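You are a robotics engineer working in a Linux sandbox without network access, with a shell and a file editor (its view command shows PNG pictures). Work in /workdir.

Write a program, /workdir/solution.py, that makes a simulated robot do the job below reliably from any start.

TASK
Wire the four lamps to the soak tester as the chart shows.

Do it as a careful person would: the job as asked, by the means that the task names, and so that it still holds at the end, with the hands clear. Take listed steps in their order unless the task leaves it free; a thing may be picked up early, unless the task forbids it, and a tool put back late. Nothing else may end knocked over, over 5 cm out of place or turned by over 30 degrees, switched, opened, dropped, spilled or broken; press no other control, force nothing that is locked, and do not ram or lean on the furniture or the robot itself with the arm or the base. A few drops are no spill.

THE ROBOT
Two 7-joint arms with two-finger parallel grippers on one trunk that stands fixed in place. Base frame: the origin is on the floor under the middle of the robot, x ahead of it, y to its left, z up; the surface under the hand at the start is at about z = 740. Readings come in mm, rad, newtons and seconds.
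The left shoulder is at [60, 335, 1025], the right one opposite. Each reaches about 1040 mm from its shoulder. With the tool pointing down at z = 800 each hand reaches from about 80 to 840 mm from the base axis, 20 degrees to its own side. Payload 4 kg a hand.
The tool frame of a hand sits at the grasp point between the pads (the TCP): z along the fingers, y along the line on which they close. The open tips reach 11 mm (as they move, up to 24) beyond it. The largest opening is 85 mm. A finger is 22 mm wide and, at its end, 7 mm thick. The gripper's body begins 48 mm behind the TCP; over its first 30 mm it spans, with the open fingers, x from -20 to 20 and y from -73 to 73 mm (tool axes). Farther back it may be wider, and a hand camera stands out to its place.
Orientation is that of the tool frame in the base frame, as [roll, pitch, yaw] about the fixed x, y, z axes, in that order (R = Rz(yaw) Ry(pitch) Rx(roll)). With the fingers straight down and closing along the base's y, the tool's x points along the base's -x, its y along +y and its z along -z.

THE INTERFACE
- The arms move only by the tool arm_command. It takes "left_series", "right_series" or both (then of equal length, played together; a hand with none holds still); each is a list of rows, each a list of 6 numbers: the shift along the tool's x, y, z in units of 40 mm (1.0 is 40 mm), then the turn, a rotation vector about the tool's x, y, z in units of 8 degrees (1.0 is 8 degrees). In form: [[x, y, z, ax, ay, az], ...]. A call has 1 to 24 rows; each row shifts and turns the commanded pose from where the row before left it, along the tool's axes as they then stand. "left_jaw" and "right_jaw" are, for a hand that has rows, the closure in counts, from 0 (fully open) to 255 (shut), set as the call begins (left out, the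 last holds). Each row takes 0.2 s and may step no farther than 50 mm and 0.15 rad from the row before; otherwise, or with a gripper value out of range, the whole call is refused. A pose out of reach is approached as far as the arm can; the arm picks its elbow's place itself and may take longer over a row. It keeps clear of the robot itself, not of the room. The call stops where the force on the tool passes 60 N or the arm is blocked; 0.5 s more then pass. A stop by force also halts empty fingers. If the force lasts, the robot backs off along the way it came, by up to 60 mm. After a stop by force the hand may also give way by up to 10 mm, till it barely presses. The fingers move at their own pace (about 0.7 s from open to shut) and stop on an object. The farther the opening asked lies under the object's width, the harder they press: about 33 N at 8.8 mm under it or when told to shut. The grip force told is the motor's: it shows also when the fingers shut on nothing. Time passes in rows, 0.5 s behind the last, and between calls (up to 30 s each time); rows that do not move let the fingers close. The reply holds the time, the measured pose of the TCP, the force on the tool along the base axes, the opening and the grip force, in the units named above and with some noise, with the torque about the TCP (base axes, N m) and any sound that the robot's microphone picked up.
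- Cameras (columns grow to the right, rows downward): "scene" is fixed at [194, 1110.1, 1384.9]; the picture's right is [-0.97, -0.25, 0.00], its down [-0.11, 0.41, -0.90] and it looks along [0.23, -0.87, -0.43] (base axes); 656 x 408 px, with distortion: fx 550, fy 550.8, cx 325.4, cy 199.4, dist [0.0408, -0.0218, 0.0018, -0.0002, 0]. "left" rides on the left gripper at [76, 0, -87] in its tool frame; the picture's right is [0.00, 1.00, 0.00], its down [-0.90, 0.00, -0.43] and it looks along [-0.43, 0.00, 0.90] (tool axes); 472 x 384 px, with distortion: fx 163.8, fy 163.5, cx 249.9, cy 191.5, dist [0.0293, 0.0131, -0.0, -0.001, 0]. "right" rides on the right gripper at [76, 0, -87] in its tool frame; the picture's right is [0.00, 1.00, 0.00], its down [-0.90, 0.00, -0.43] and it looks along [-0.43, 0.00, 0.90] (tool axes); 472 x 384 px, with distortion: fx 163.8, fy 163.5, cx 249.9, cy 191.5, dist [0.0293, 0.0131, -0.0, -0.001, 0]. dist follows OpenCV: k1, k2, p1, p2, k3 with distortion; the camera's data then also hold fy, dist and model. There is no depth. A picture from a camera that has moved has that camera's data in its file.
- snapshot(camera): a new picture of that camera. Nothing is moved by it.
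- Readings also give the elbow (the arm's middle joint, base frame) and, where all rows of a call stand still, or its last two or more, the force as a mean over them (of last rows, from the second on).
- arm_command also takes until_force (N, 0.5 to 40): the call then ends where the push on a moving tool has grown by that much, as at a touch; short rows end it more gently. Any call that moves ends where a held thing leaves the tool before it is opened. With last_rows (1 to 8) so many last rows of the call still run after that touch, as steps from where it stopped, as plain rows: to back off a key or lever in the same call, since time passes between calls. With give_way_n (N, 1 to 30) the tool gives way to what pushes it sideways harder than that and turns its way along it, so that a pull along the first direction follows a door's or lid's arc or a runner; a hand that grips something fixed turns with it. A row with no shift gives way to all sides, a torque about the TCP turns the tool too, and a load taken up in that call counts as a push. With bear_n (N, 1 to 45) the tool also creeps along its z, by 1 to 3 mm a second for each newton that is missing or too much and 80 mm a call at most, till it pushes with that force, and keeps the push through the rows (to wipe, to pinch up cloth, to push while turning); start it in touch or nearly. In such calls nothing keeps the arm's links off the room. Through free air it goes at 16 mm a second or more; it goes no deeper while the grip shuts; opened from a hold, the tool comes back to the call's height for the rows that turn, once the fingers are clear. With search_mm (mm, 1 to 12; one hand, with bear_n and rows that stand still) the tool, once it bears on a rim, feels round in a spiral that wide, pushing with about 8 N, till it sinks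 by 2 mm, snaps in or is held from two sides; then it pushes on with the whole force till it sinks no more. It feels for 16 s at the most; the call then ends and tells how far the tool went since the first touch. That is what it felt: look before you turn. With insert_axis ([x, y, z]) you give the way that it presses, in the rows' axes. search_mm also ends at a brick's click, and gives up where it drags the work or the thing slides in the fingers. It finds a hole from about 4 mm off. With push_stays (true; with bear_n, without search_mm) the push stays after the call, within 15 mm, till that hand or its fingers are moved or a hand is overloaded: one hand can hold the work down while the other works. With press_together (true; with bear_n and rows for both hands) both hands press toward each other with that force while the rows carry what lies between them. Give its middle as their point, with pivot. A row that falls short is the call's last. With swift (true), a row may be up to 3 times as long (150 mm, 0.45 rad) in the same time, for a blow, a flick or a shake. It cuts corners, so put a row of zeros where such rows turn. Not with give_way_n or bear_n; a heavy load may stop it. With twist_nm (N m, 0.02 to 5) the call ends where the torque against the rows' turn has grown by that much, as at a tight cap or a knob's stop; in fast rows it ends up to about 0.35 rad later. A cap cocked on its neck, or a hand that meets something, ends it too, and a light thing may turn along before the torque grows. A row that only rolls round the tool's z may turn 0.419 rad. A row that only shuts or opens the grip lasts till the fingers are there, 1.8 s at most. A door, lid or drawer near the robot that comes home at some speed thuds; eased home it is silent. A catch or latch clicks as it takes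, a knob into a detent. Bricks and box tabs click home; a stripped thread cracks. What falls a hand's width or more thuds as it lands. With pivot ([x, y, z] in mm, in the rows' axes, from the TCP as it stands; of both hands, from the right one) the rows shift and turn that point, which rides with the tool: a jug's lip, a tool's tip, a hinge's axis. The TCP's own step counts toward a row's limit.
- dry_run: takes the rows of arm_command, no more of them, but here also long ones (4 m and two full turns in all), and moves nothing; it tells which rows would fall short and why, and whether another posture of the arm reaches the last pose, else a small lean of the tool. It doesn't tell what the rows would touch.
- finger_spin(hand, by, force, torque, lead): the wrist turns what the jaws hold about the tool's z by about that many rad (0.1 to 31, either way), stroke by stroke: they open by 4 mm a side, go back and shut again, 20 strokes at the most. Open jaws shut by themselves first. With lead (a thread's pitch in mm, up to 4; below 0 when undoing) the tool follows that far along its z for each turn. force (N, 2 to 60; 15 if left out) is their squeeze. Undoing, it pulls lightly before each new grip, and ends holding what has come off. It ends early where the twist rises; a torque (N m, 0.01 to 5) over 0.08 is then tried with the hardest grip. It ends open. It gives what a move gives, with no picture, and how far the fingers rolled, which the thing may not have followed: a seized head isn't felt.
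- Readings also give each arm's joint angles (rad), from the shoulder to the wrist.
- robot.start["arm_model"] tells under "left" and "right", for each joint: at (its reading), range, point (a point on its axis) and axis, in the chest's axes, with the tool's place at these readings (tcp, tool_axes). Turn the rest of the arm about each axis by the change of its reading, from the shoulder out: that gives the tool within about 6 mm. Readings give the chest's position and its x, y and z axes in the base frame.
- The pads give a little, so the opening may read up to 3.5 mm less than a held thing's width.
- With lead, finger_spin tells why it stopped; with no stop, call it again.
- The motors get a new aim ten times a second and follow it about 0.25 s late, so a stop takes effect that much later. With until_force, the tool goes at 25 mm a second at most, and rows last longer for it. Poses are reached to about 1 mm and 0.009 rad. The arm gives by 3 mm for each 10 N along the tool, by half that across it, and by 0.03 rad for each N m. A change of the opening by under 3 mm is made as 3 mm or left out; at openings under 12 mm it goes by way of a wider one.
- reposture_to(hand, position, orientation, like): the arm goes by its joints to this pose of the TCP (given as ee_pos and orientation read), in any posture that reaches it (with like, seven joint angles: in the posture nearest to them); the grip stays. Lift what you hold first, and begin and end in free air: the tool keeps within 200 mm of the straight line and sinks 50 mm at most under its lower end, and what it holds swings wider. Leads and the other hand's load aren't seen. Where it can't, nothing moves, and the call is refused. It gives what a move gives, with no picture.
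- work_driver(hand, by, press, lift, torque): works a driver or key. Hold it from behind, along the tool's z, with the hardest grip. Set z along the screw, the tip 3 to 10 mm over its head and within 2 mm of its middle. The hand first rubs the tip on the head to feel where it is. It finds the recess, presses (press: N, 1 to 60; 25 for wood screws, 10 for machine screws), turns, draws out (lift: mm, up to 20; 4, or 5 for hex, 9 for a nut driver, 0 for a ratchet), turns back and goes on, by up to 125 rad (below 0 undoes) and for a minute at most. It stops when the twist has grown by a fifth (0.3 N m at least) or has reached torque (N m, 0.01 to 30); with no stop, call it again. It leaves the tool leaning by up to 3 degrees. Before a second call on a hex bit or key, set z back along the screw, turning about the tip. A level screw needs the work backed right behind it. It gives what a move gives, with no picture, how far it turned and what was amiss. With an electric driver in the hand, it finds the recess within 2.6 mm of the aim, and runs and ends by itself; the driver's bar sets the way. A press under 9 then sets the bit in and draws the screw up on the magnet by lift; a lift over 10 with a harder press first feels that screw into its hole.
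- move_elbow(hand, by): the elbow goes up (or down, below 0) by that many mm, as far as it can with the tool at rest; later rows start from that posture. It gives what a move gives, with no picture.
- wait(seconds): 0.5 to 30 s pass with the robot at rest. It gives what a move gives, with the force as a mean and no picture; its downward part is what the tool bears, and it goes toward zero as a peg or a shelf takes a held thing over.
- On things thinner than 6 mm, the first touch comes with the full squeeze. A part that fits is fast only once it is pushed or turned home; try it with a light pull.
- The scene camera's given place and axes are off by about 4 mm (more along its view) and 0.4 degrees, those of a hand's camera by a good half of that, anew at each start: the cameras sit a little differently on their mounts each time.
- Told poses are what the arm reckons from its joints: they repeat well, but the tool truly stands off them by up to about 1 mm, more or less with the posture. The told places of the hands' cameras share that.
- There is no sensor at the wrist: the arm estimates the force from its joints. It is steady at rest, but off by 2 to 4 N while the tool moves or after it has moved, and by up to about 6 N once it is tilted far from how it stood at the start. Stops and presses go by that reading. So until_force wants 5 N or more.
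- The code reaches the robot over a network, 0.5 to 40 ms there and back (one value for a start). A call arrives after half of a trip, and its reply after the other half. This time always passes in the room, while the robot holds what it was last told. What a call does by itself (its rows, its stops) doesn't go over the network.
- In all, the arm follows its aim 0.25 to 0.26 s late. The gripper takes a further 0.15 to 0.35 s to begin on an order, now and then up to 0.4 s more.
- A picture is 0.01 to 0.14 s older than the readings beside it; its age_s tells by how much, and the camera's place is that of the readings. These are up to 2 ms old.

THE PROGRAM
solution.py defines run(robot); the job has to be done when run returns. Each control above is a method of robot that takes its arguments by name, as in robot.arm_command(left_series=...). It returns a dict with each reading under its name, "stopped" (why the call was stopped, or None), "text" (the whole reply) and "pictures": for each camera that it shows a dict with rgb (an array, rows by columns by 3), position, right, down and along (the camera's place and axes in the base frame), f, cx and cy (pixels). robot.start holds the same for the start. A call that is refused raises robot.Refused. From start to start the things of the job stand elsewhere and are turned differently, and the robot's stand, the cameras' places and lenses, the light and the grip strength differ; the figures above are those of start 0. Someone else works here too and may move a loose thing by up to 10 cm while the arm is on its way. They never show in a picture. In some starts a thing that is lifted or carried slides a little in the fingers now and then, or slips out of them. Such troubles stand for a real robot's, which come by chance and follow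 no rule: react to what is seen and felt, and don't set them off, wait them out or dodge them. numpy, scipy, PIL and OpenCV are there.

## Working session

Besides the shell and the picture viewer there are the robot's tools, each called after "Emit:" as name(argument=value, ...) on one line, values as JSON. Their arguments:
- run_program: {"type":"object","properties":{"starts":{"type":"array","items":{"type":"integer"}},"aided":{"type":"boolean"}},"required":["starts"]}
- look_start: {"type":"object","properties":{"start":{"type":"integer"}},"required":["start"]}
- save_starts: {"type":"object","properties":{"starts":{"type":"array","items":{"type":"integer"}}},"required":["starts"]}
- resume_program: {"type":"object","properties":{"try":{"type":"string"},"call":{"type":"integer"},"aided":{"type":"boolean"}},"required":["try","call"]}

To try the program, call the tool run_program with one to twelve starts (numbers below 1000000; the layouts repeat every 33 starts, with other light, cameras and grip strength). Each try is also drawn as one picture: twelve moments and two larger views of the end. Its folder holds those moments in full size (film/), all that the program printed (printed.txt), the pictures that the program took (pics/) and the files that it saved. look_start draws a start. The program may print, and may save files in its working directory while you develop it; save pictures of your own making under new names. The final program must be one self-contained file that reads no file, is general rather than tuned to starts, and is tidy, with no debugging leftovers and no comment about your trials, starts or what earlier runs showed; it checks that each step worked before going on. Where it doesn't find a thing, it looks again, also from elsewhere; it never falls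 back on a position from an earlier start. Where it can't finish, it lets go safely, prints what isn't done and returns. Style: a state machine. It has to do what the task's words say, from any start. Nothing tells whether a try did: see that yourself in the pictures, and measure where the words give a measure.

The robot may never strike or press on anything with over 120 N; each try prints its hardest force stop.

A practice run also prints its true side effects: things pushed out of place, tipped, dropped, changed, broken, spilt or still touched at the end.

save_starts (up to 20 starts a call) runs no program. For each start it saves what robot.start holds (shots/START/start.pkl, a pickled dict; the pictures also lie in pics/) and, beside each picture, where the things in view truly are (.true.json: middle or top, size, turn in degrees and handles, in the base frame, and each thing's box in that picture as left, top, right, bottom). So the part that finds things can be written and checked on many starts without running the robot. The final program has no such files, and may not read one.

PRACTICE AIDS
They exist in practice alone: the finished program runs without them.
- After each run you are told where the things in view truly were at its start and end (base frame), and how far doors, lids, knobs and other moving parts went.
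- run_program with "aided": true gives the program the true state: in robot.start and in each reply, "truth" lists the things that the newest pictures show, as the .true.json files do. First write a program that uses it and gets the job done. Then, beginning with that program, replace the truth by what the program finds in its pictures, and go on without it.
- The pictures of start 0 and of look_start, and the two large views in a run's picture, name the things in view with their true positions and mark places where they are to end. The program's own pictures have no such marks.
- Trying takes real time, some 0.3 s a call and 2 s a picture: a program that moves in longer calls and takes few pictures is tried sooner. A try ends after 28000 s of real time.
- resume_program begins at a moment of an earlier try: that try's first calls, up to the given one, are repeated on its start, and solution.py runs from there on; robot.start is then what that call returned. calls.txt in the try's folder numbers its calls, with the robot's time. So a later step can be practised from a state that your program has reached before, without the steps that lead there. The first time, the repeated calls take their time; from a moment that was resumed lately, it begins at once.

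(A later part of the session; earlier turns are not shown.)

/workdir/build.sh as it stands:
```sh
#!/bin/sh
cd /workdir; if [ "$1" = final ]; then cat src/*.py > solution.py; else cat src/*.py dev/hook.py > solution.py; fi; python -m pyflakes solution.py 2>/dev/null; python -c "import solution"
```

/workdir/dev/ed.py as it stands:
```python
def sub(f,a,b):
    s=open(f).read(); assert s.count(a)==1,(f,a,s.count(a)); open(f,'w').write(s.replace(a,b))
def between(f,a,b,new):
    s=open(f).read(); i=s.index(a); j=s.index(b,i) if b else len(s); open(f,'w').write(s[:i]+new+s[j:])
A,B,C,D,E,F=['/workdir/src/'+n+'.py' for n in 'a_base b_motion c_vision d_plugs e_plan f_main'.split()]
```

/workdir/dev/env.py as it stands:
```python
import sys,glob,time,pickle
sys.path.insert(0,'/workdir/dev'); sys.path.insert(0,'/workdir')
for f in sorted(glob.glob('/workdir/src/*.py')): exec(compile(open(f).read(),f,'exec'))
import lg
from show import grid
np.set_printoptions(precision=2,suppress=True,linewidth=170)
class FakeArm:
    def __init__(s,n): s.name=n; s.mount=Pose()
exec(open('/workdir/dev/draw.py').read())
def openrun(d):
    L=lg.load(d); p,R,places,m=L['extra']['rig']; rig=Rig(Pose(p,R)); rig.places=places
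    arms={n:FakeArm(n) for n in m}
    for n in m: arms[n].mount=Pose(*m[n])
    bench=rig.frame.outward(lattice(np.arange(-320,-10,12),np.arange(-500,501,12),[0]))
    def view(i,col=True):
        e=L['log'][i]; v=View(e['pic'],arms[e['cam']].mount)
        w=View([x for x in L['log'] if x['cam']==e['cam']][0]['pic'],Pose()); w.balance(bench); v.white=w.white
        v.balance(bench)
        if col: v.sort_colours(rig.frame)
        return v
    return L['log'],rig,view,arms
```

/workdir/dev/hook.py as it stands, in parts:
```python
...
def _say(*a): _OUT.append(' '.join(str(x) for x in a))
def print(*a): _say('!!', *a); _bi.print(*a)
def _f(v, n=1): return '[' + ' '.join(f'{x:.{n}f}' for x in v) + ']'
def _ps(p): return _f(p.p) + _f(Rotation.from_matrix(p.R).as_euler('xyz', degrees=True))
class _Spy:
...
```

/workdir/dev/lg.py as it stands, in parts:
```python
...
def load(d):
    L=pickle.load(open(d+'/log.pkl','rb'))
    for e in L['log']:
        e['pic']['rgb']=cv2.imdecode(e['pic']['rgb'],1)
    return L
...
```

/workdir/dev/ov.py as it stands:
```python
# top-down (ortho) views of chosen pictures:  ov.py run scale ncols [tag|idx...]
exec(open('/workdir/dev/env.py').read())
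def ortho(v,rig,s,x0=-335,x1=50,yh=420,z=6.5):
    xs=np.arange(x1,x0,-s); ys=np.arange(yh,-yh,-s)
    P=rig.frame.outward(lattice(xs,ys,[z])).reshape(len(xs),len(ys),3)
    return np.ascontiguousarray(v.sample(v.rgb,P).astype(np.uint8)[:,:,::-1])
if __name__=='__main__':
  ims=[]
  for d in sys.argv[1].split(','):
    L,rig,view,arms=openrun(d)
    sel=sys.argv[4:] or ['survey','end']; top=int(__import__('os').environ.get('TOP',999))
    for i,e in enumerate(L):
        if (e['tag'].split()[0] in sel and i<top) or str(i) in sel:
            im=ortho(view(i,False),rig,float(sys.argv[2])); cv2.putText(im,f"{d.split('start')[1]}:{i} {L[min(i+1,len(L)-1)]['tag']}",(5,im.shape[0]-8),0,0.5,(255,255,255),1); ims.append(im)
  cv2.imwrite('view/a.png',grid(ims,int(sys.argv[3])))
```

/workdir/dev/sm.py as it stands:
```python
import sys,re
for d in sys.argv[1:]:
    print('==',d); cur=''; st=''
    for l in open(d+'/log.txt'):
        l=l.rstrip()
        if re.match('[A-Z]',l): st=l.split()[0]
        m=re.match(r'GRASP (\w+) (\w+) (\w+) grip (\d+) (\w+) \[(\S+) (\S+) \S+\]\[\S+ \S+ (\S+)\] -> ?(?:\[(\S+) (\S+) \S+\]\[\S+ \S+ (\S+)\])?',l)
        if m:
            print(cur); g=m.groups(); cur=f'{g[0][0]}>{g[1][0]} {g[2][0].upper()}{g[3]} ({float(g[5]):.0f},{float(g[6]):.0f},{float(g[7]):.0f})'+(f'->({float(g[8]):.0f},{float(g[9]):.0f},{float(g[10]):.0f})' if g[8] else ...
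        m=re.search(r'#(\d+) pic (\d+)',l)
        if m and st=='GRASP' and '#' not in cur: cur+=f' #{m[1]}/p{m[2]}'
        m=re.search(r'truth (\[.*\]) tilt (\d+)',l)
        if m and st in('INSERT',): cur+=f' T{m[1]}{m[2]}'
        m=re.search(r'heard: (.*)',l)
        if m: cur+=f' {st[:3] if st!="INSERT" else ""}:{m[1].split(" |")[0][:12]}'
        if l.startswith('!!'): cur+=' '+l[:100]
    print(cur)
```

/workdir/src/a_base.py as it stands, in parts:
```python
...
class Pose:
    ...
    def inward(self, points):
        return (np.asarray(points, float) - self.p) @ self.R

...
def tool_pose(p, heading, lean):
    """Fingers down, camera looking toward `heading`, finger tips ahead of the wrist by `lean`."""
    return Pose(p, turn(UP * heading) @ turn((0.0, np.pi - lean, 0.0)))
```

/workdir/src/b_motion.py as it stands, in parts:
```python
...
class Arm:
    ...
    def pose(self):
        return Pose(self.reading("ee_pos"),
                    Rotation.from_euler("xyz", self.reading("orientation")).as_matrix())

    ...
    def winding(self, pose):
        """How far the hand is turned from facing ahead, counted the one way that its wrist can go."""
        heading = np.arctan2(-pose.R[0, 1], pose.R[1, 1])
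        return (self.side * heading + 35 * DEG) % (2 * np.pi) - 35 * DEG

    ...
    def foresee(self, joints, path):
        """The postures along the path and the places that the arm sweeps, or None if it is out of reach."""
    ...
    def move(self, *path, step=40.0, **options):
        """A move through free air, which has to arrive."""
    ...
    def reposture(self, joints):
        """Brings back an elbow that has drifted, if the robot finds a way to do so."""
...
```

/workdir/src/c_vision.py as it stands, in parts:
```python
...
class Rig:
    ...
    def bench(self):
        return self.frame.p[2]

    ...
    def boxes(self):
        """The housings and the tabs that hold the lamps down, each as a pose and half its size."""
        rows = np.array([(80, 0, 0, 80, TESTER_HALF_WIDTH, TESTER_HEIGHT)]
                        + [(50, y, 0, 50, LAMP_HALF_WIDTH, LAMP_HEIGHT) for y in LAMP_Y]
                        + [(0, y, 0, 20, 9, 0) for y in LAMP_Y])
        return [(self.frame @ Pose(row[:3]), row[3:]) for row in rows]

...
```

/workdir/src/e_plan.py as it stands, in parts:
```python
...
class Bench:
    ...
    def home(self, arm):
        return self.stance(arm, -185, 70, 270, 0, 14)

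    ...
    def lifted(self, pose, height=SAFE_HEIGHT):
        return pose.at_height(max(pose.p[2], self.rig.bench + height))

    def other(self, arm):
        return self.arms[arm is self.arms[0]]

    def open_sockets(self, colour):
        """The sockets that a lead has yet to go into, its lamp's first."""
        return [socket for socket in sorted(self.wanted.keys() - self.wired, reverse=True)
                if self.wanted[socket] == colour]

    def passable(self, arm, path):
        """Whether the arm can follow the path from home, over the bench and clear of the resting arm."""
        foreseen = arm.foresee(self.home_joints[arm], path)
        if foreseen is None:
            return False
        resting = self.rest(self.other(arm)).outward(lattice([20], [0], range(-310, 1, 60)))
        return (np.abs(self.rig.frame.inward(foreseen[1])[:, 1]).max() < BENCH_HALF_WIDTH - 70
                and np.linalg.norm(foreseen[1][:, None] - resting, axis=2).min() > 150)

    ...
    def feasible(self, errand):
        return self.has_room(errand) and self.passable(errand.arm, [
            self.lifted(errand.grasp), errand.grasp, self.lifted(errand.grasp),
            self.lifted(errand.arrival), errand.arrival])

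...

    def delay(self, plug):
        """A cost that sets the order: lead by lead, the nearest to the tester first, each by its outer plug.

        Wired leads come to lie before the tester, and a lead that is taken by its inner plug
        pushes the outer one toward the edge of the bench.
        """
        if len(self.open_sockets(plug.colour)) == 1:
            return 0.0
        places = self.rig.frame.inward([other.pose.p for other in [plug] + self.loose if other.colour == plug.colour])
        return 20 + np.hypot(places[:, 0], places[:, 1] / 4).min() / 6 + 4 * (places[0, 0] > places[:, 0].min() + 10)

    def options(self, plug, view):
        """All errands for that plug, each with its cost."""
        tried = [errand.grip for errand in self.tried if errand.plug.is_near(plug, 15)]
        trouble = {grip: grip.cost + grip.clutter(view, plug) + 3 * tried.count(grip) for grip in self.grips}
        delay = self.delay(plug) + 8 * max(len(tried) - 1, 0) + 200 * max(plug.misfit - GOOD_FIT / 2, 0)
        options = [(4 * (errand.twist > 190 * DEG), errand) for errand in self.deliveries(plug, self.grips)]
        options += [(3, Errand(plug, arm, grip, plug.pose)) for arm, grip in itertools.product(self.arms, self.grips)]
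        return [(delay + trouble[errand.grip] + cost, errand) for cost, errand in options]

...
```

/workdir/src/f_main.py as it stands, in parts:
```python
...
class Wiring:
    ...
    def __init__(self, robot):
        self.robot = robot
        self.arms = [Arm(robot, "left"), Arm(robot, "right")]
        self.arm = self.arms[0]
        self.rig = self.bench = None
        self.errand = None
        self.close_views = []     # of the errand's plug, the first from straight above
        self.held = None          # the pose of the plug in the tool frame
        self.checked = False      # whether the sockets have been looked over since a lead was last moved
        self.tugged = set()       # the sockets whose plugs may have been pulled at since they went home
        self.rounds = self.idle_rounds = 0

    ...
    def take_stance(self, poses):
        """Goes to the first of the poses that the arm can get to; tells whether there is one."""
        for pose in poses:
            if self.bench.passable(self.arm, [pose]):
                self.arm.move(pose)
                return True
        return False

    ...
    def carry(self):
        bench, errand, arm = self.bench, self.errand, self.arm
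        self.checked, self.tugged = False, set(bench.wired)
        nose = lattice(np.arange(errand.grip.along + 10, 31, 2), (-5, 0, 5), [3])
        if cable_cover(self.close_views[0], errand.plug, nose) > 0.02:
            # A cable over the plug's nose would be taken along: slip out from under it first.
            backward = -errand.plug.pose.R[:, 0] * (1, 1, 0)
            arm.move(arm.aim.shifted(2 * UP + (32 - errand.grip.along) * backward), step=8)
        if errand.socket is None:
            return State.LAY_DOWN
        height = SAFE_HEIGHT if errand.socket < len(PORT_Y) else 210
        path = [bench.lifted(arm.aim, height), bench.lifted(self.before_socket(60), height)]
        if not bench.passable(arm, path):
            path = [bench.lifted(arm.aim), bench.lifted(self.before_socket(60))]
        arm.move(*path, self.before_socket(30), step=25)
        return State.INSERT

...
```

```bash
cd /workdir && python - <<'E'
exec(open('dev/ed.py').read())
sub(E,'''    def passable(self, arm, path):
        """Whether the arm can follow the path from home, over the bench and clear of the resting arm."""
        foreseen = arm.foresee(self.home_joints[arm], path)
''','''    def passable(self, arm, joints, path):
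        """Whether the arm can follow the path and get home, over the bench and clear of the resting arm."""
        foreseen = arm.foresee(joints, path + [self.home(arm)])
''')
sub(E,"self.passable(errand.arm, [\n","self.passable(errand.arm, self.home_joints[errand.arm], [\n")
sub(F,"if self.bench.passable(self.arm, [pose]):","if self.bench.passable(self.arm, self.arm.joints, [pose]):")
sub(F,"if not bench.passable(arm, path):","if not bench.passable(arm, arm.joints, path):")
sub(F,'''        arm = self.arm
        arm.move(self.bench.lifted(arm.aim), self.bench.home(arm))
        arm.reposture(self.bench.home_joints.setdefault(arm, arm.joints))
''','''        bench, arm = self.bench, self.arm
        path = [bench.lifted(arm.aim)]
        if arm.foresee(arm.joints, path + [bench.home(arm)]) is None or "out of reach" in arm.reply["text"]:
            path.append(tool_pose((400, arm.side * 120, path[0].p[2]), arm.side * arm.winding(arm.aim), 0))
        arm.move(*path, bench.home(arm))
        arm.reposture(bench.home_joints.setdefault(arm, arm.joints))
''')
between(E,"    def delay(self, plug):","    def options(",'''    def delay(self, plug):
        """A cost that sets the order: the lamps first, so that no lead is dragged through another one's loop.

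        The leads nearest to the tester go first, each by its outer plug: the inner one is then drawn
        toward the boxes.  The ports follow, beginning with the plugs that lie right before them.
        """
        places = self.rig.frame.inward([other.pose.p for other in [plug] + self.loose if other.colour == plug.colour])
        x, y, _ = places.T
        if len(self.open_sockets(plug.colour)) == 1:
            return 100 + np.hypot(x[0] / 4, y[0]) / 20
        return np.hypot(x, y / 4).min() / 15 + 6 * (x[0] > x.min() + 10)

''')
E
./build.sh; python - <<'E'
import pickle
s=pickle.load(open('/workdir/shots/26/start.pkl','rb')); print([k for k in s.keys() if 'left' not in k and 'right' not in k])
E
```

```text
['stopped', 'text', 'clock', 'chest position', 'chest axes', 'pictures', 'arm_model']
```

```bash
cd /workdir && python - <<'E'
exec(open('dev/ed.py').read())
sub('dev/hook.py',"def print(*a): _say('!!', *a); _bi.print(*a)","def print(*a):\n    _say('!!', *a)\n    if a[0] in ('wired', 'CRASH'): _bi.print(*a)")
E
./build.sh
```

```text
(no output)
```

Emit:
run_program(starts=[3,5,6,19,23,26], aided=true)

```text
start 3: the program ran to its end; ended at 503 s after 328 calls; force stops 0; side effects: none; picture: runs/017_start3/film.png
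truly, at the start (base frame, mm): red lead middle [425.0, 127.0, 742.0]; red plug middle [422.0, -19.0, 746.0], turned 51.0 degrees; red plug middle [471.0, -29.0, 746.0], turned 100.0 degrees; blue lead middle [465.0, -260.0, 743.0]; blue plug middle [432.0, -115.0, 746.0], turned 176.0 degrees; blue plug middle [480.0, -99.0, 746.0], turned 124.0 degrees; yellow lead middle [460.0, 294.0, 742.0]; yellow plug middle [452.0, 135.0, 746.0], turned -138.0 degrees; yellow plug middle [502.0, 141.0, 746.0], turned -14.0 degrees; green lead middle [411.0, -394.0, 742.0]; green plug middle [398.0, -236.0, 746.0], turned -42.0 degrees; green plug middle [447.0, -239.0, 746.0], turned -22.0 degrees
truly, at the end (base frame, mm): red lead middle [423.0, -85.0, 755.0]; red plug middle [562.0, -225.0, 782.0], turned -165.0 degrees; red plug middle [562.0, 55.0, 782.0], turned 80.0 degrees; blue lead middle [432.0, 141.0, 754.0]; blue plug middle [562.0, 310.0, 782.0], turned 68.0 degrees; blue plug middle [562.0, 5.0, 782.0], turned 55.0 degrees; yellow lead middle [454.0, -148.0, 761.0]; yellow plug middle [562.0, -350.0, 782.0], turned -101.0 degrees; yellow plug middle [562.0, -45.0, 782.0], turned 92.0 degrees; green lead middle [435.0, 54.0, 759.0]; green plug middle [562.0, 185.0, 782.0], turned 129.0 degrees; green plug middle [562.0, -95.0, 782.0], turned 43.0 degrees
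wired 8 rounds 17 t 502.8

start 5: the program ran to its end; ended at 634 s after 400 calls; force stops 0; side effects: none; picture: runs/017_start5/film.png
truly, at the start (base frame, mm): red lead middle [471.0, 269.0, 742.0]; red plug middle [426.0, 117.0, 746.0], turned -122.0 degrees; red plug middle [475.0, 110.0, 746.0], turned -174.0 degrees; blue lead middle [507.0, -403.0, 744.0]; blue plug middle [535.0, -247.0, 747.0], turned -111.0 degrees; blue plug middle [586.0, -265.0, 746.0], turned 103.0 degrees; yellow lead middle [570.0, 104.0, 742.0]; yellow plug middle [489.0, -21.0, 746.0], turned 35.0 degrees; yellow plug middle [528.0, -52.0, 746.0], turned 50.0 degrees; green lead middle [492.0, -302.0, 743.0]; green plug middle [390.0, -181.0, 746.0], turned 28.0 degrees; green plug middle [433.0, -154.0, 746.0], turned 42.0 degrees
truly, at the end (base frame, mm): red lead middle [586.0, -85.0, 769.0]; red plug middle [662.0, -275.0, 782.0], turned 97.0 degrees; red plug middle [662.0, 5.0, 782.0], turned -83.0 degrees; blue lead middle [529.0, 101.0, 754.0]; blue plug middle [662.0, 260.0, 782.0], turned -62.0 degrees; blue plug middle [662.0, -45.0, 782.0], turned -150.0 degrees; yellow lead middle [597.0, -183.0, 766.0]; yellow plug middle [662.0, -400.0, 782.0], turned -128.0 degrees; yellow plug middle [662.0, -95.0, 782.0], turned -175.0 degrees; green lead middle [598.0, -16.0, 768.0]; green plug middle [662.0, 135.0, 782.0], turned -158.0 degrees; green plug middle [662.0, -145.0, 782.0], turned 90.0 degrees
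wired 8 rounds 19 t 633.5

start 6: the program ran to its end; ended at 958 s after 590 calls; force stops 0; side effects: none; picture: runs/017_start6/film.png
truly, at the start (base frame, mm): red lead middle [425.0, 354.0, 742.0]; red plug middle [402.0, 197.0, 746.0], turned -85.0 degrees; red plug middle [452.0, 197.0, 746.0], turned -162.0 degrees; blue lead middle [494.0, -270.0, 742.0]; blue plug middle [480.0, -112.0, 746.0], turned -110.0 degrees; blue plug middle [530.0, -116.0, 746.0], turned -146.0 degrees; yellow lead middle [449.0, 249.0, 744.0]; yellow plug middle [483.0, 90.0, 746.0], turned 116.0 degrees; yellow plug middle [524.0, 119.0, 746.0], turned 80.0 degrees; green lead middle [348.0, -151.0, 742.0]; green plug middle [393.0, 1.0, 746.0], turned -64.0 degrees; green plug middle [438.0, -21.0, 746.0], turned -40.0 degrees
truly, at the end (base frame, mm): red lead middle [440.0, -65.0, 757.0]; red plug middle [562.0, 55.0, 782.0], turned 171.0 degrees; red plug middle [562.0, -225.0, 782.0], turned 130.0 degrees; blue lead middle [429.0, 159.0, 755.0]; blue plug middle [562.0, 310.0, 782.0], turned 68.0 degrees; blue plug middle [561.0, 5.0, 783.0], turned -169.0 degrees; yellow lead middle [433.0, -164.0, 757.0]; yellow plug middle [560.0, -349.0, 782.0], turned -64.0 degrees; yellow plug middle [560.0, -45.0, 781.0], turned 176.0 degrees; green lead middle [443.0, 17.0, 752.0]; green plug middle [562.0, 185.0, 781.0], turned -8.0 degrees; green plug middle [563.0, -34.0, 746.0], turned -22.0 degrees
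wired 7 rounds 45 t 957.7

start 19: the program ran to its end; ended at 677 s after 438 calls; force stops 1, the hardest at 60 N; side effects: none; picture: runs/017_start19/film.png
truly, at the start (base frame, mm): red lead middle [425.0, 304.0, 742.0]; red plug middle [335.0, 173.0, 746.0], turned -140.0 degrees; red plug middle [380.0, 151.0, 746.0], turned 168.0 degrees; blue lead middle [494.0, -232.0, 744.0]; blue plug middle [568.0, -91.0, 747.0], turned -125.0 degrees; blue plug middle [609.0, -123.0, 747.0], turned -127.0 degrees; yellow lead middle [501.0, 274.0, 742.0]; yellow plug middle [455.0, 122.0, 746.0], turned -162.0 degrees; yellow plug middle [504.0, 115.0, 746.0], turned -28.0 degrees; green lead middle [519.0, -112.0, 743.0]; green plug middle [463.0, 37.0, 746.0], turned 171.0 degrees; green plug middle [512.0, 47.0, 746.0], turned -164.0 degrees
truly, at the end (base frame, mm): red lead middle [494.0, -27.0, 760.0]; red plug middle [612.0, -175.0, 782.0], turned -160.0 degrees; red plug middle [608.0, 105.0, 781.0], turned 122.0 degrees; blue lead middle [495.0, 172.0, 754.0]; blue plug middle [612.0, 360.0, 782.0], turned 22.0 degrees; blue plug middle [611.0, 54.0, 781.0], turned -29.0 degrees; yellow lead middle [506.0, -102.0, 755.0]; yellow plug middle [611.0, -300.0, 782.0], turned 163.0 degrees; yellow plug middle [611.0, 6.0, 782.0], turned -104.0 degrees; green lead middle [506.0, 63.0, 757.0]; green plug middle [553.0, 33.0, 750.0], turned -172.0 degrees; green plug middle [610.0, 234.0, 782.0], turned -83.0 degrees
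wired 7 rounds 21 t 676.5

start 23: the program ran to its end; ended at 447 s after 307 calls; force stops 0; side effects: none; picture: runs/017_start23/film.png
truly, at the start (base frame, mm): red lead middle [379.0, 126.0, 742.0]; red plug middle [387.0, -33.0, 746.0], turned -102.0 degrees; red plug middle [436.0, -23.0, 746.0], turned -155.0 degrees; blue lead middle [518.0, -292.0, 742.0]; blue plug middle [489.0, -147.0, 746.0], turned 139.0 degrees; blue plug middle [536.0, -131.0, 746.0], turned 107.0 degrees; yellow lead middle [516.0, 251.0, 742.0]; yellow plug middle [461.0, 115.0, 746.0], turned 30.0 degrees; yellow plug middle [504.0, 89.0, 746.0], turned 60.0 degrees; green lead middle [312.0, -191.0, 742.0]; green plug middle [272.0, -37.0, 746.0], turned -33.0 degrees; green plug middle [322.0, -32.0, 746.0], turned -9.0 degrees
truly, at the end (base frame, mm): red lead middle [424.0, -84.0, 756.0]; red plug middle [562.0, -225.0, 782.0], turned -98.0 degrees; red plug middle [562.0, 55.0, 782.0], turned -158.0 degrees; blue lead middle [429.0, 168.0, 756.0]; blue plug middle [562.0, 310.0, 782.0], turned 1.0 degrees; blue plug middle [562.0, 5.0, 782.0], turned -48.0 degrees; yellow lead middle [429.0, -210.0, 756.0]; yellow plug middle [562.0, -350.0, 782.0], turned -121.0 degrees; yellow plug middle [562.0, -45.0, 782.0], turned -98.0 degrees; green lead middle [423.0, 46.0, 758.0]; green plug middle [562.0, 185.0, 782.0], turned -57.0 degrees; green plug middle [562.0, -95.0, 782.0], turned 54.0 degrees
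wired 8 rounds 16 t 446.5

start 26: the program ran to its end; ended at 736 s after 450 calls; force stops 0; side effects: none; picture: runs/017_start26/film.png
truly, at the start (base frame, mm): red lead middle [542.0, 290.0, 744.0]; red plug middle [448.0, 161.0, 746.0], turned 98.0 degrees; red plug middle [493.0, 139.0, 746.0], turned 47.0 degrees; blue lead middle [687.0, -200.0, 780.0]; blue plug middle [600.0, -87.0, 746.0], turned 19.0 degrees; blue plug middle [643.0, -61.0, 746.0], turned 126.0 degrees; yellow lead middle [490.0, 291.0, 743.0]; yellow plug middle [545.0, 146.0, 747.0], turned -61.0 degrees; yellow plug middle [599.0, 169.0, 746.0], turned 140.0 degrees; green lead middle [563.0, -188.0, 742.0]; green plug middle [499.0, -43.0, 746.0], turned -12.0 degrees; green plug middle [547.0, -30.0, 746.0], turned 4.0 degrees
truly, at the end (base frame, mm): red lead middle [572.0, 13.0, 763.0]; red plug middle [712.0, -125.0, 782.0], turned 10.0 degrees; red plug middle [712.0, 155.0, 782.0], turned -52.0 degrees; blue lead middle [580.0, 256.0, 755.0]; blue plug middle [712.0, 410.0, 782.0], turned 124.0 degrees; blue plug middle [703.0, 222.0, 747.0], turned 36.0 degrees; yellow lead middle [581.0, -75.0, 757.0]; yellow plug middle [708.0, -250.0, 782.0], turned -108.0 degrees; yellow plug middle [711.0, 54.0, 782.0], turned 144.0 degrees; green lead middle [510.0, 190.0, 750.0]; green plug middle [712.0, 285.0, 782.0], turned 44.0 degrees; green plug middle [507.0, -39.0, 746.0], turned -53.0 degrees
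wired 6 rounds 30 t 736.1
```

```bash
cd /workdir && python - <<'E'
exec(open('dev/ed.py').read())
sub('dev/sm.py',"if m and st in('INSERT',): cur+=","if m and st in('INSERT',) and (abs(int(m[2])-90)>4 or max(abs(float(x)) for x in m[1][1:-1].split())>2.5): cur+=")
sub('dev/sm.py',"if l.startswith('!!'): cur+=' '+l[:100]","if l.startswith('!!'): cur+=(' '+l[:120]) if l[:120] not in cur else '+'")
E
python dev/sm.py runs/017_start{6,19} | cut -c1-260; python dev/ov.py runs/017_start6 2.4 3
```

```text
== runs/017_start6

b>4 L0 (-98,-92,86) #37/p12 :snap
y>7 R0 (-94,110,-55) #63/p18 :snap
r>6 R3 (-126,217,-90) #86/p24 :snap !! INSPECT: the green plug is not where it was seen++++++++++
y>2 L1 (-39,52,44) #188/p52 :snap !! INSPECT: the green plug is not where it was seen
r>0 L0 (-192,192,159) #215/p60 :snap
b>N L9 (-47,-63,-64)->(-225,0,-110) #239/p66 LAY:thud !! LAY_DOWN: the left arm did not arrive: stopped in row 15 (left hand): the held thing left the tool; the commanded pos !! INSPECT: the green plug is not where it was seen
b>N R7 (-133,-27,-82)->(-255,0,-109) #269/p74
b>1 R0 (-258,3,-140) #285/p78 :snap !! INSPECT: the green plug is not where it was seen
g>5 L13 (-133,-31,-160) #327/p91 !! GRASP: the fingers met something beside the green plug !! INSPECT: the green plug is not where it was seen++++++++++++++
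g>N R6 (-120,-29,12)->(-105,-90,-1) #486/p150 !! GRASP: the fingers met something beside the green plug
g>5 R2 (-119,-24,18) #499/p155 !! CARRY: the right arm did not arrive: stopped in row 11 (right hand): the held thing left the tool; the commanded pose
g>5 L0 (-95,8,37) #517/p159 :snap !! Not done: the green lead is not home in port D. !! wired 7 rounds 45 t 957.7
== runs/017_start19

b>4 L0 (-58,-120,56) #37/p12 :snap
y>7 R3 (-172,91,-97) #62/p18 :snap
r>6 R0 (-292,142,-115) #85/p24 :snap
g>5 L3 (-123,25,125) #111/p30 !! GRASP: the fingers met something beside the green plug
g>5 L13 (-124,24,126) #124/p34 T[-10.8 -0.0 -0.7]68 !! INSERT: the green plug has slid in the fingers
g>5 L0 (-248,46,109) #145/p39 :snap
b>1 L4 (-26,-20,20) #168/p45 :snap
r>0 L0 (-180,69,53) #190/p51 T[-0.4 -0.2 -0.5]95 :snap
y>2 L3 (-84,109,54) #213/p57 T[-0.3 -0.3 1.6]99 T[-4.7 0.1 2.1]110 T[-6.4 0.3 2.7]117 !! INSERT: the yellow plug did not go into port C
y>2 R0 (-113,-114,-46) #247/p64 T[0.3 0.2 2.7]90 :snap
g>3 R3 (-90,42,28) #273/p72 CAR:pop T[1.6 1.1 3.2]96 !! INSERT: the green plug has slid in the fingers
y>2 L0 (-31,-54,-15) #312/p85 :snap !! INSPECT: the green plug is not where it was seen
g>3 L3 (-92,23,15) #341/p94 !! GRASP: the fingers shut to 2 mm on the green plug !! INSPECT: the green plug is not where it was seen !! Not done: the red lead is not home in port A. !! Not done: the green lead is not home in port D. !! wired 7 rounds 21 t 676.
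```

```bash
cd /workdir && python dev/ov.py runs/017_start6 2.2 3 9 15 21 27 28 57 63 71 81 151 164 end; cp view/a.png view/b.png;  python dev/ov.py runs/017_start19 2.2 3; grep -n -A12 "pic 27 " runs/017_start6/log.txt | cut -c1-150
```

```text
162:  #103 pic 27 right
163-   found red 0.03[-189 199 6]h167 | 0.24[-45 -221 6]h-21 | 0.30[-76 -62 6]h25
164-   found yellow 0.02[-39 51 6]h43 | 0.27[-107 0 6]h27
165-   found green 0.11[-131 -35 6]h-144
166-   found blue 0.15[-43 -64 6]h109 | 0.29[-66 -24 6]h-62
167-INSPECT green 5 right grip 3 k [-130.6 -34.8 6.5][0.0 0.0 -144.0] -> 
168-  #104 t166 r 19  p[-202.6 -88.5 150.2] F[-1 1 -1] g22.9 
169-  #105 pic 28 right
170-   found red 
171-   found yellow 0.38[-66 -365 6]h-42
172-   found green 0.24[-131 -30 6]h-152
173-   found blue 
174-!! INSPECT: the green plug is not where it was seen
```

View /workdir/view/b.png

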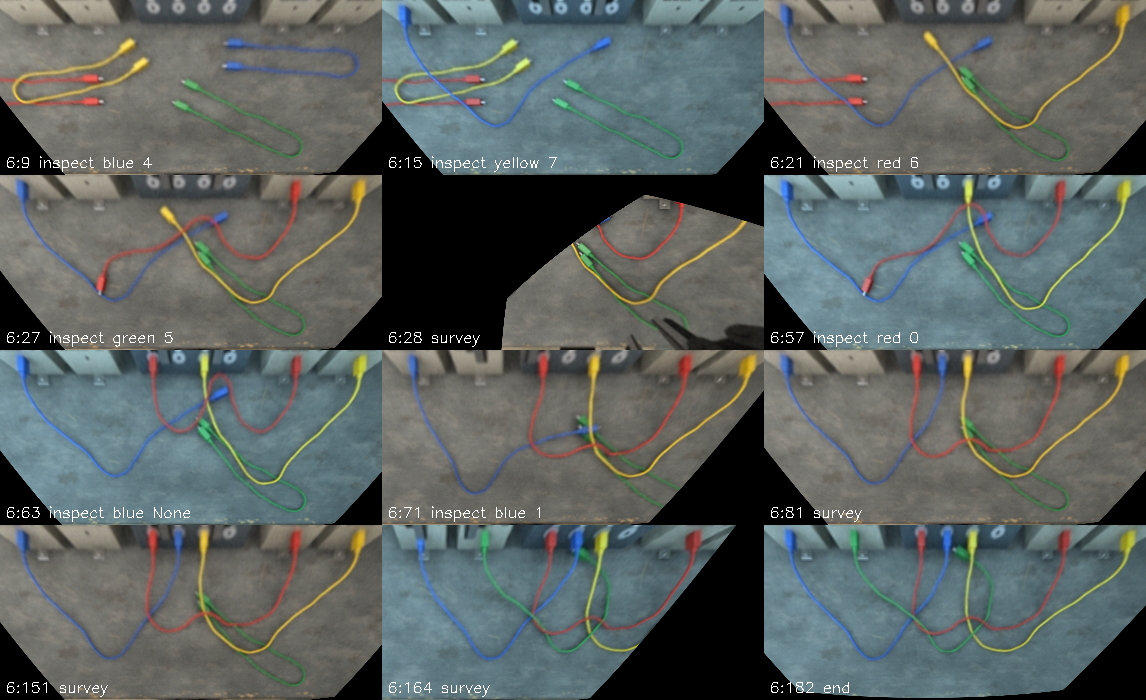

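View /workdir/view/a.png

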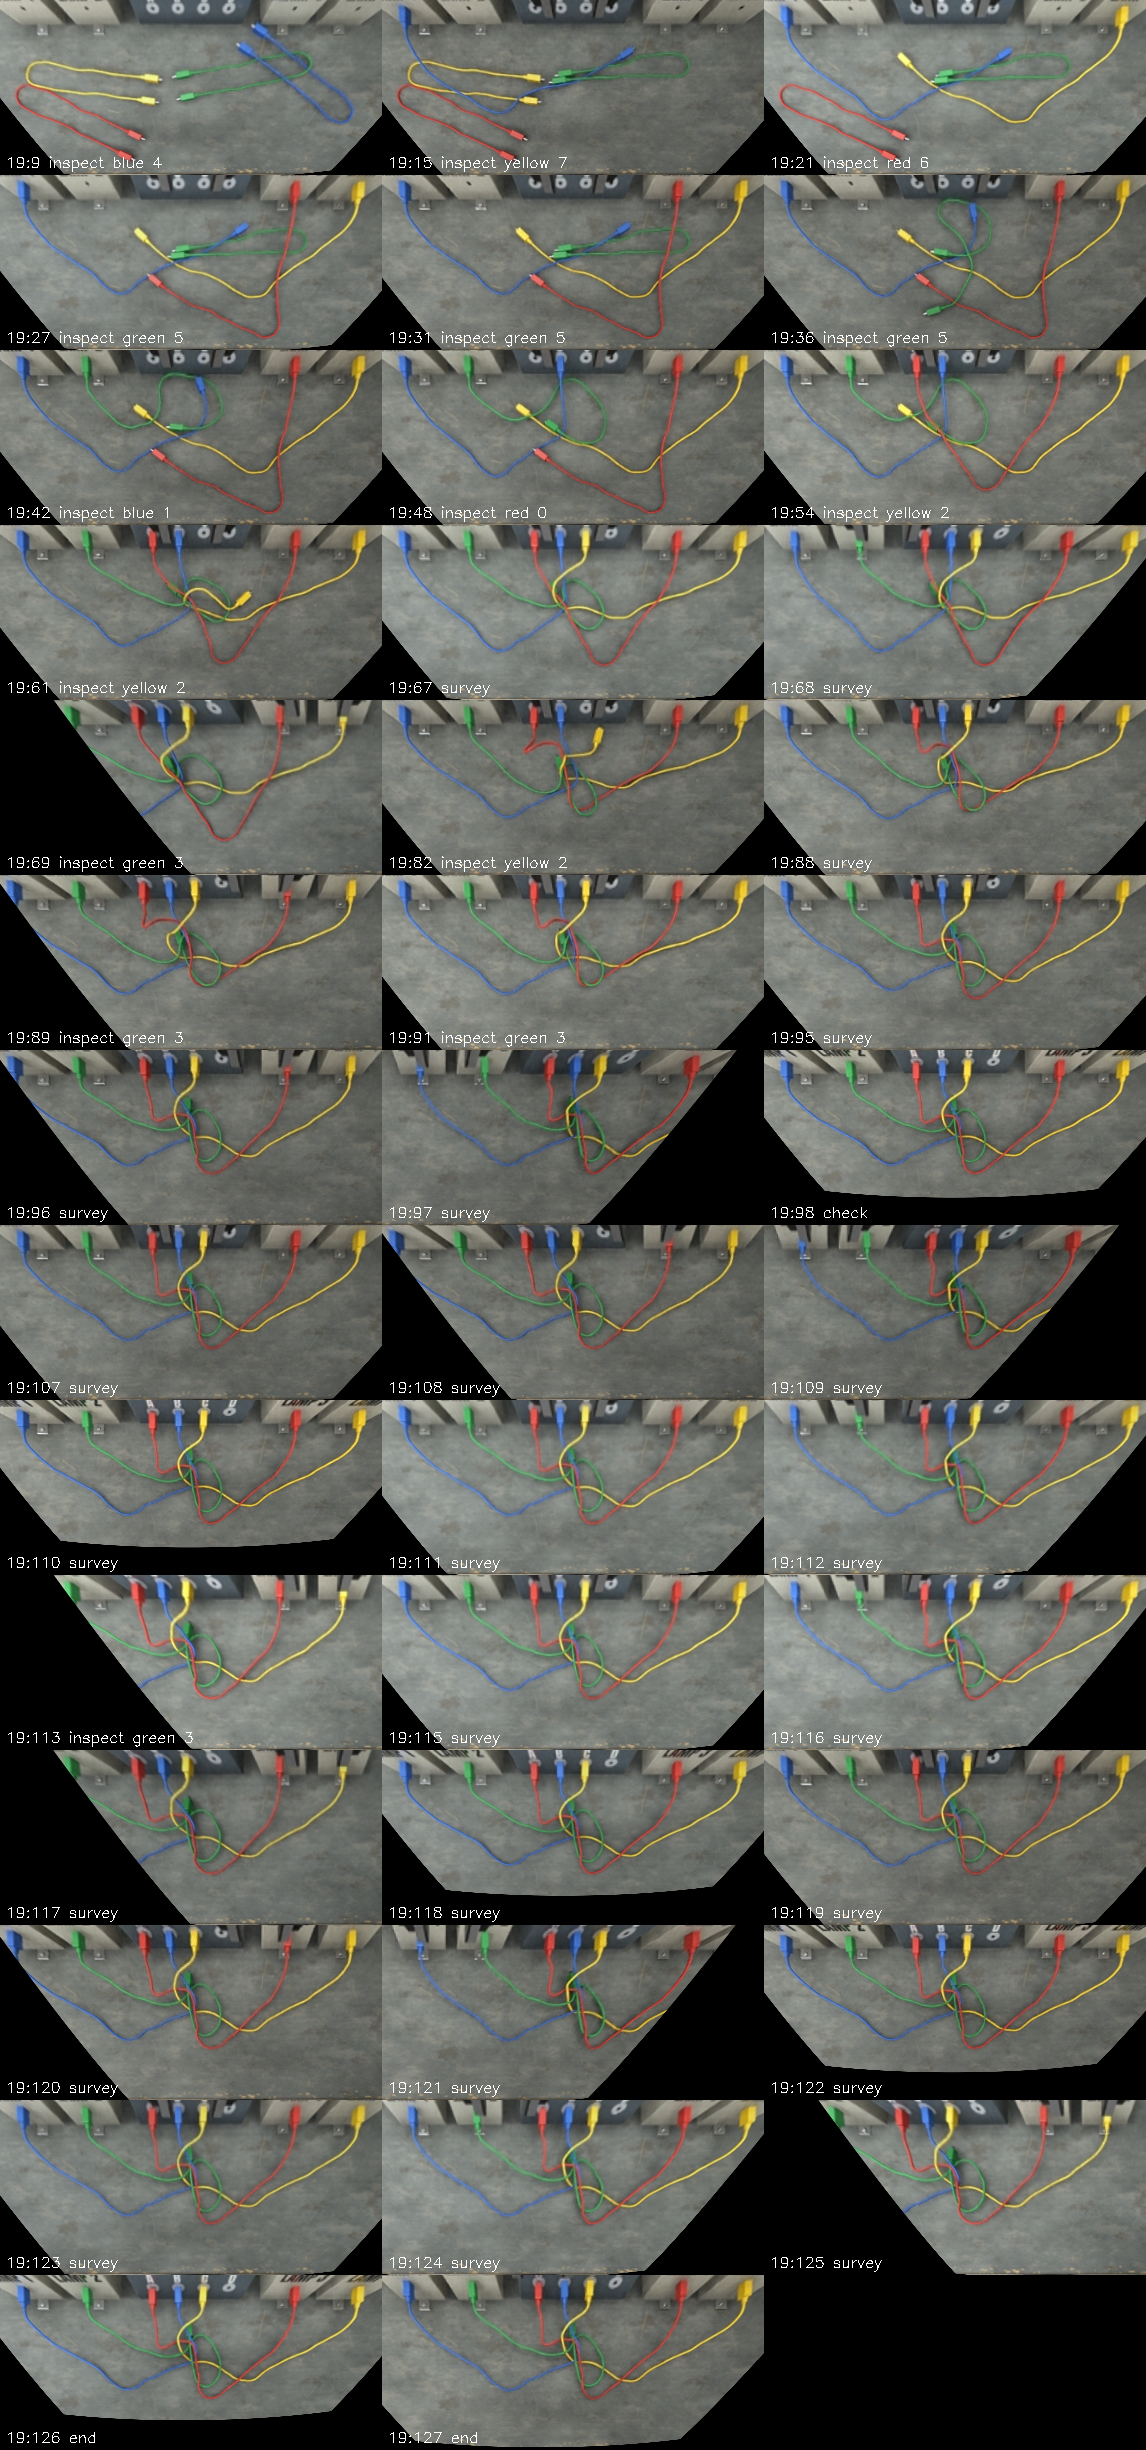

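```bash
cd /workdir && grep -n -i "force on\|60 N\|blocked" runs/017_start19/log.txt | cut -c1-200; grep -n -B3 -A3 "shut to 2 mm" runs/017_start19/log.txt | cut -c1-200;  python dev/sm.py runs/017_start{3,5,23,26} | grep "==\|!!\|pop\|thud" | cut -c1-230
```

```text
184:  #113 t186 l 6 force=8 p[-119.8 22.4 37.0] F[0 0 2] g23.2 stopped in row 6 (left hand): the force on the tool changed by as much as was asked; the commanded pose now li
225:  #133 t230 l 10 force=8 p[-248.8 53.7 37.8] F[1 0 0] g13.2 stopped in row 10 (left hand): the force on the tool changed by as much as was asked; the commanded pose now l
395:  #234 t385 l 11 force=8 p[-109.6 -120.0 37.6] F[2 -1 3] g12.8 stopped in row 11 (left hand): the force on the tool changed by as much as was asked; the commanded pose now l
470:  #280 t456 r 11 force=8 p[-92.4 41.3 34.5] F[-2 -2 2] g13.2 stopped in row 11 (right hand): the force on the tool changed by as much as was asked; the commanded pose now 
572:  #344 t546 l 1 t_jaw=255 p[-91.3 22.5 36.9] F[1 -2 2] g2.0 stopped in row 1 (left hand): the force on the tool passed its limit at 60 N (the readings are from after the 
570-  #342 t544 l 3  p[-93.2 22.5 53.4] F[-0 0 -0] g23.2 
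571-  #343 t545 l 5 force=8 p[-91.6 22.6 35.7] F[2 1 6] g23.2 
572-  #344 t546 l 1 t_jaw=255 p[-91.3 22.5 36.9] F[1 -2 2] g2.0 stopped in row 1 (left hand): the force on the tool passed its limit at 60 N (the readings are from after the 
573:!! GRASP: the fingers shut to 2 mm on the green plug
574-RECOVER
575-  #345 t548 l 1 t_jaw=186 p[-91.4 23.2 36.5] F[1 0 0] g22.8 
576-SURVEY
== runs/017_start3
b>1 R0 (-127,-74,-60) #225/p58 :snap !! wired 8 rounds 17 t 502.8
== runs/017_start5
b>1 R3 (-134,-118,-91) #234/p60 T[-58.1 -130.2 -35.5]87 !! INSERT: the blue plug has slid in the fingers LAY:pop
b>1 R3 (-97,-80,-67) #296/p79 :snap !! wired 8 rounds 19 t 633.5
== runs/017_start23
g>3 R0 (-236,15,-60) #204/p54 :snap !! wired 8 rounds 16 t 446.5
== runs/017_start26
r>6 R3 (-172,-50,-114) #127/p34 !! GRASP: the fingers met something beside the red plug !! INSPECT: the red plug is not where it was seen
r>6 R3 (-172,-51,-114) #145/p40 !! GRASP: the fingers met something beside the red plug
r>6 R13 (-172,-51,-113) #158/p44 !! GRASP: the fingers met something beside the red plug
r>N R9 (-171,-51,-113)->(-255,-180,-116) #171/p48 !! GRASP: the fingers shut to 0 mm on the red plug
r>N R18 (-145,-38,149)->(-165,-240,-172) #212/p58 !! GRASP: the red plug is not where it was seen
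r>N L19 (-145,-39,149)->(-165,-240,-172) #225/p62 !! GRASP: the fingers shut to 0 mm on the red plug
r>6 R3 (-149,-41,-75) #241/p66 !! GRASP: the fingers met something beside the red plug !! INSPECT: the red plug is not where it was seen+++++++
r>0 L0 (-66,-66,-16) #379/p104 :snap !! Not done: the blue lead is not home in port B. !! Not done: the green lead is not home in port D. !! wired 6 rounds 30 t 736.1
```

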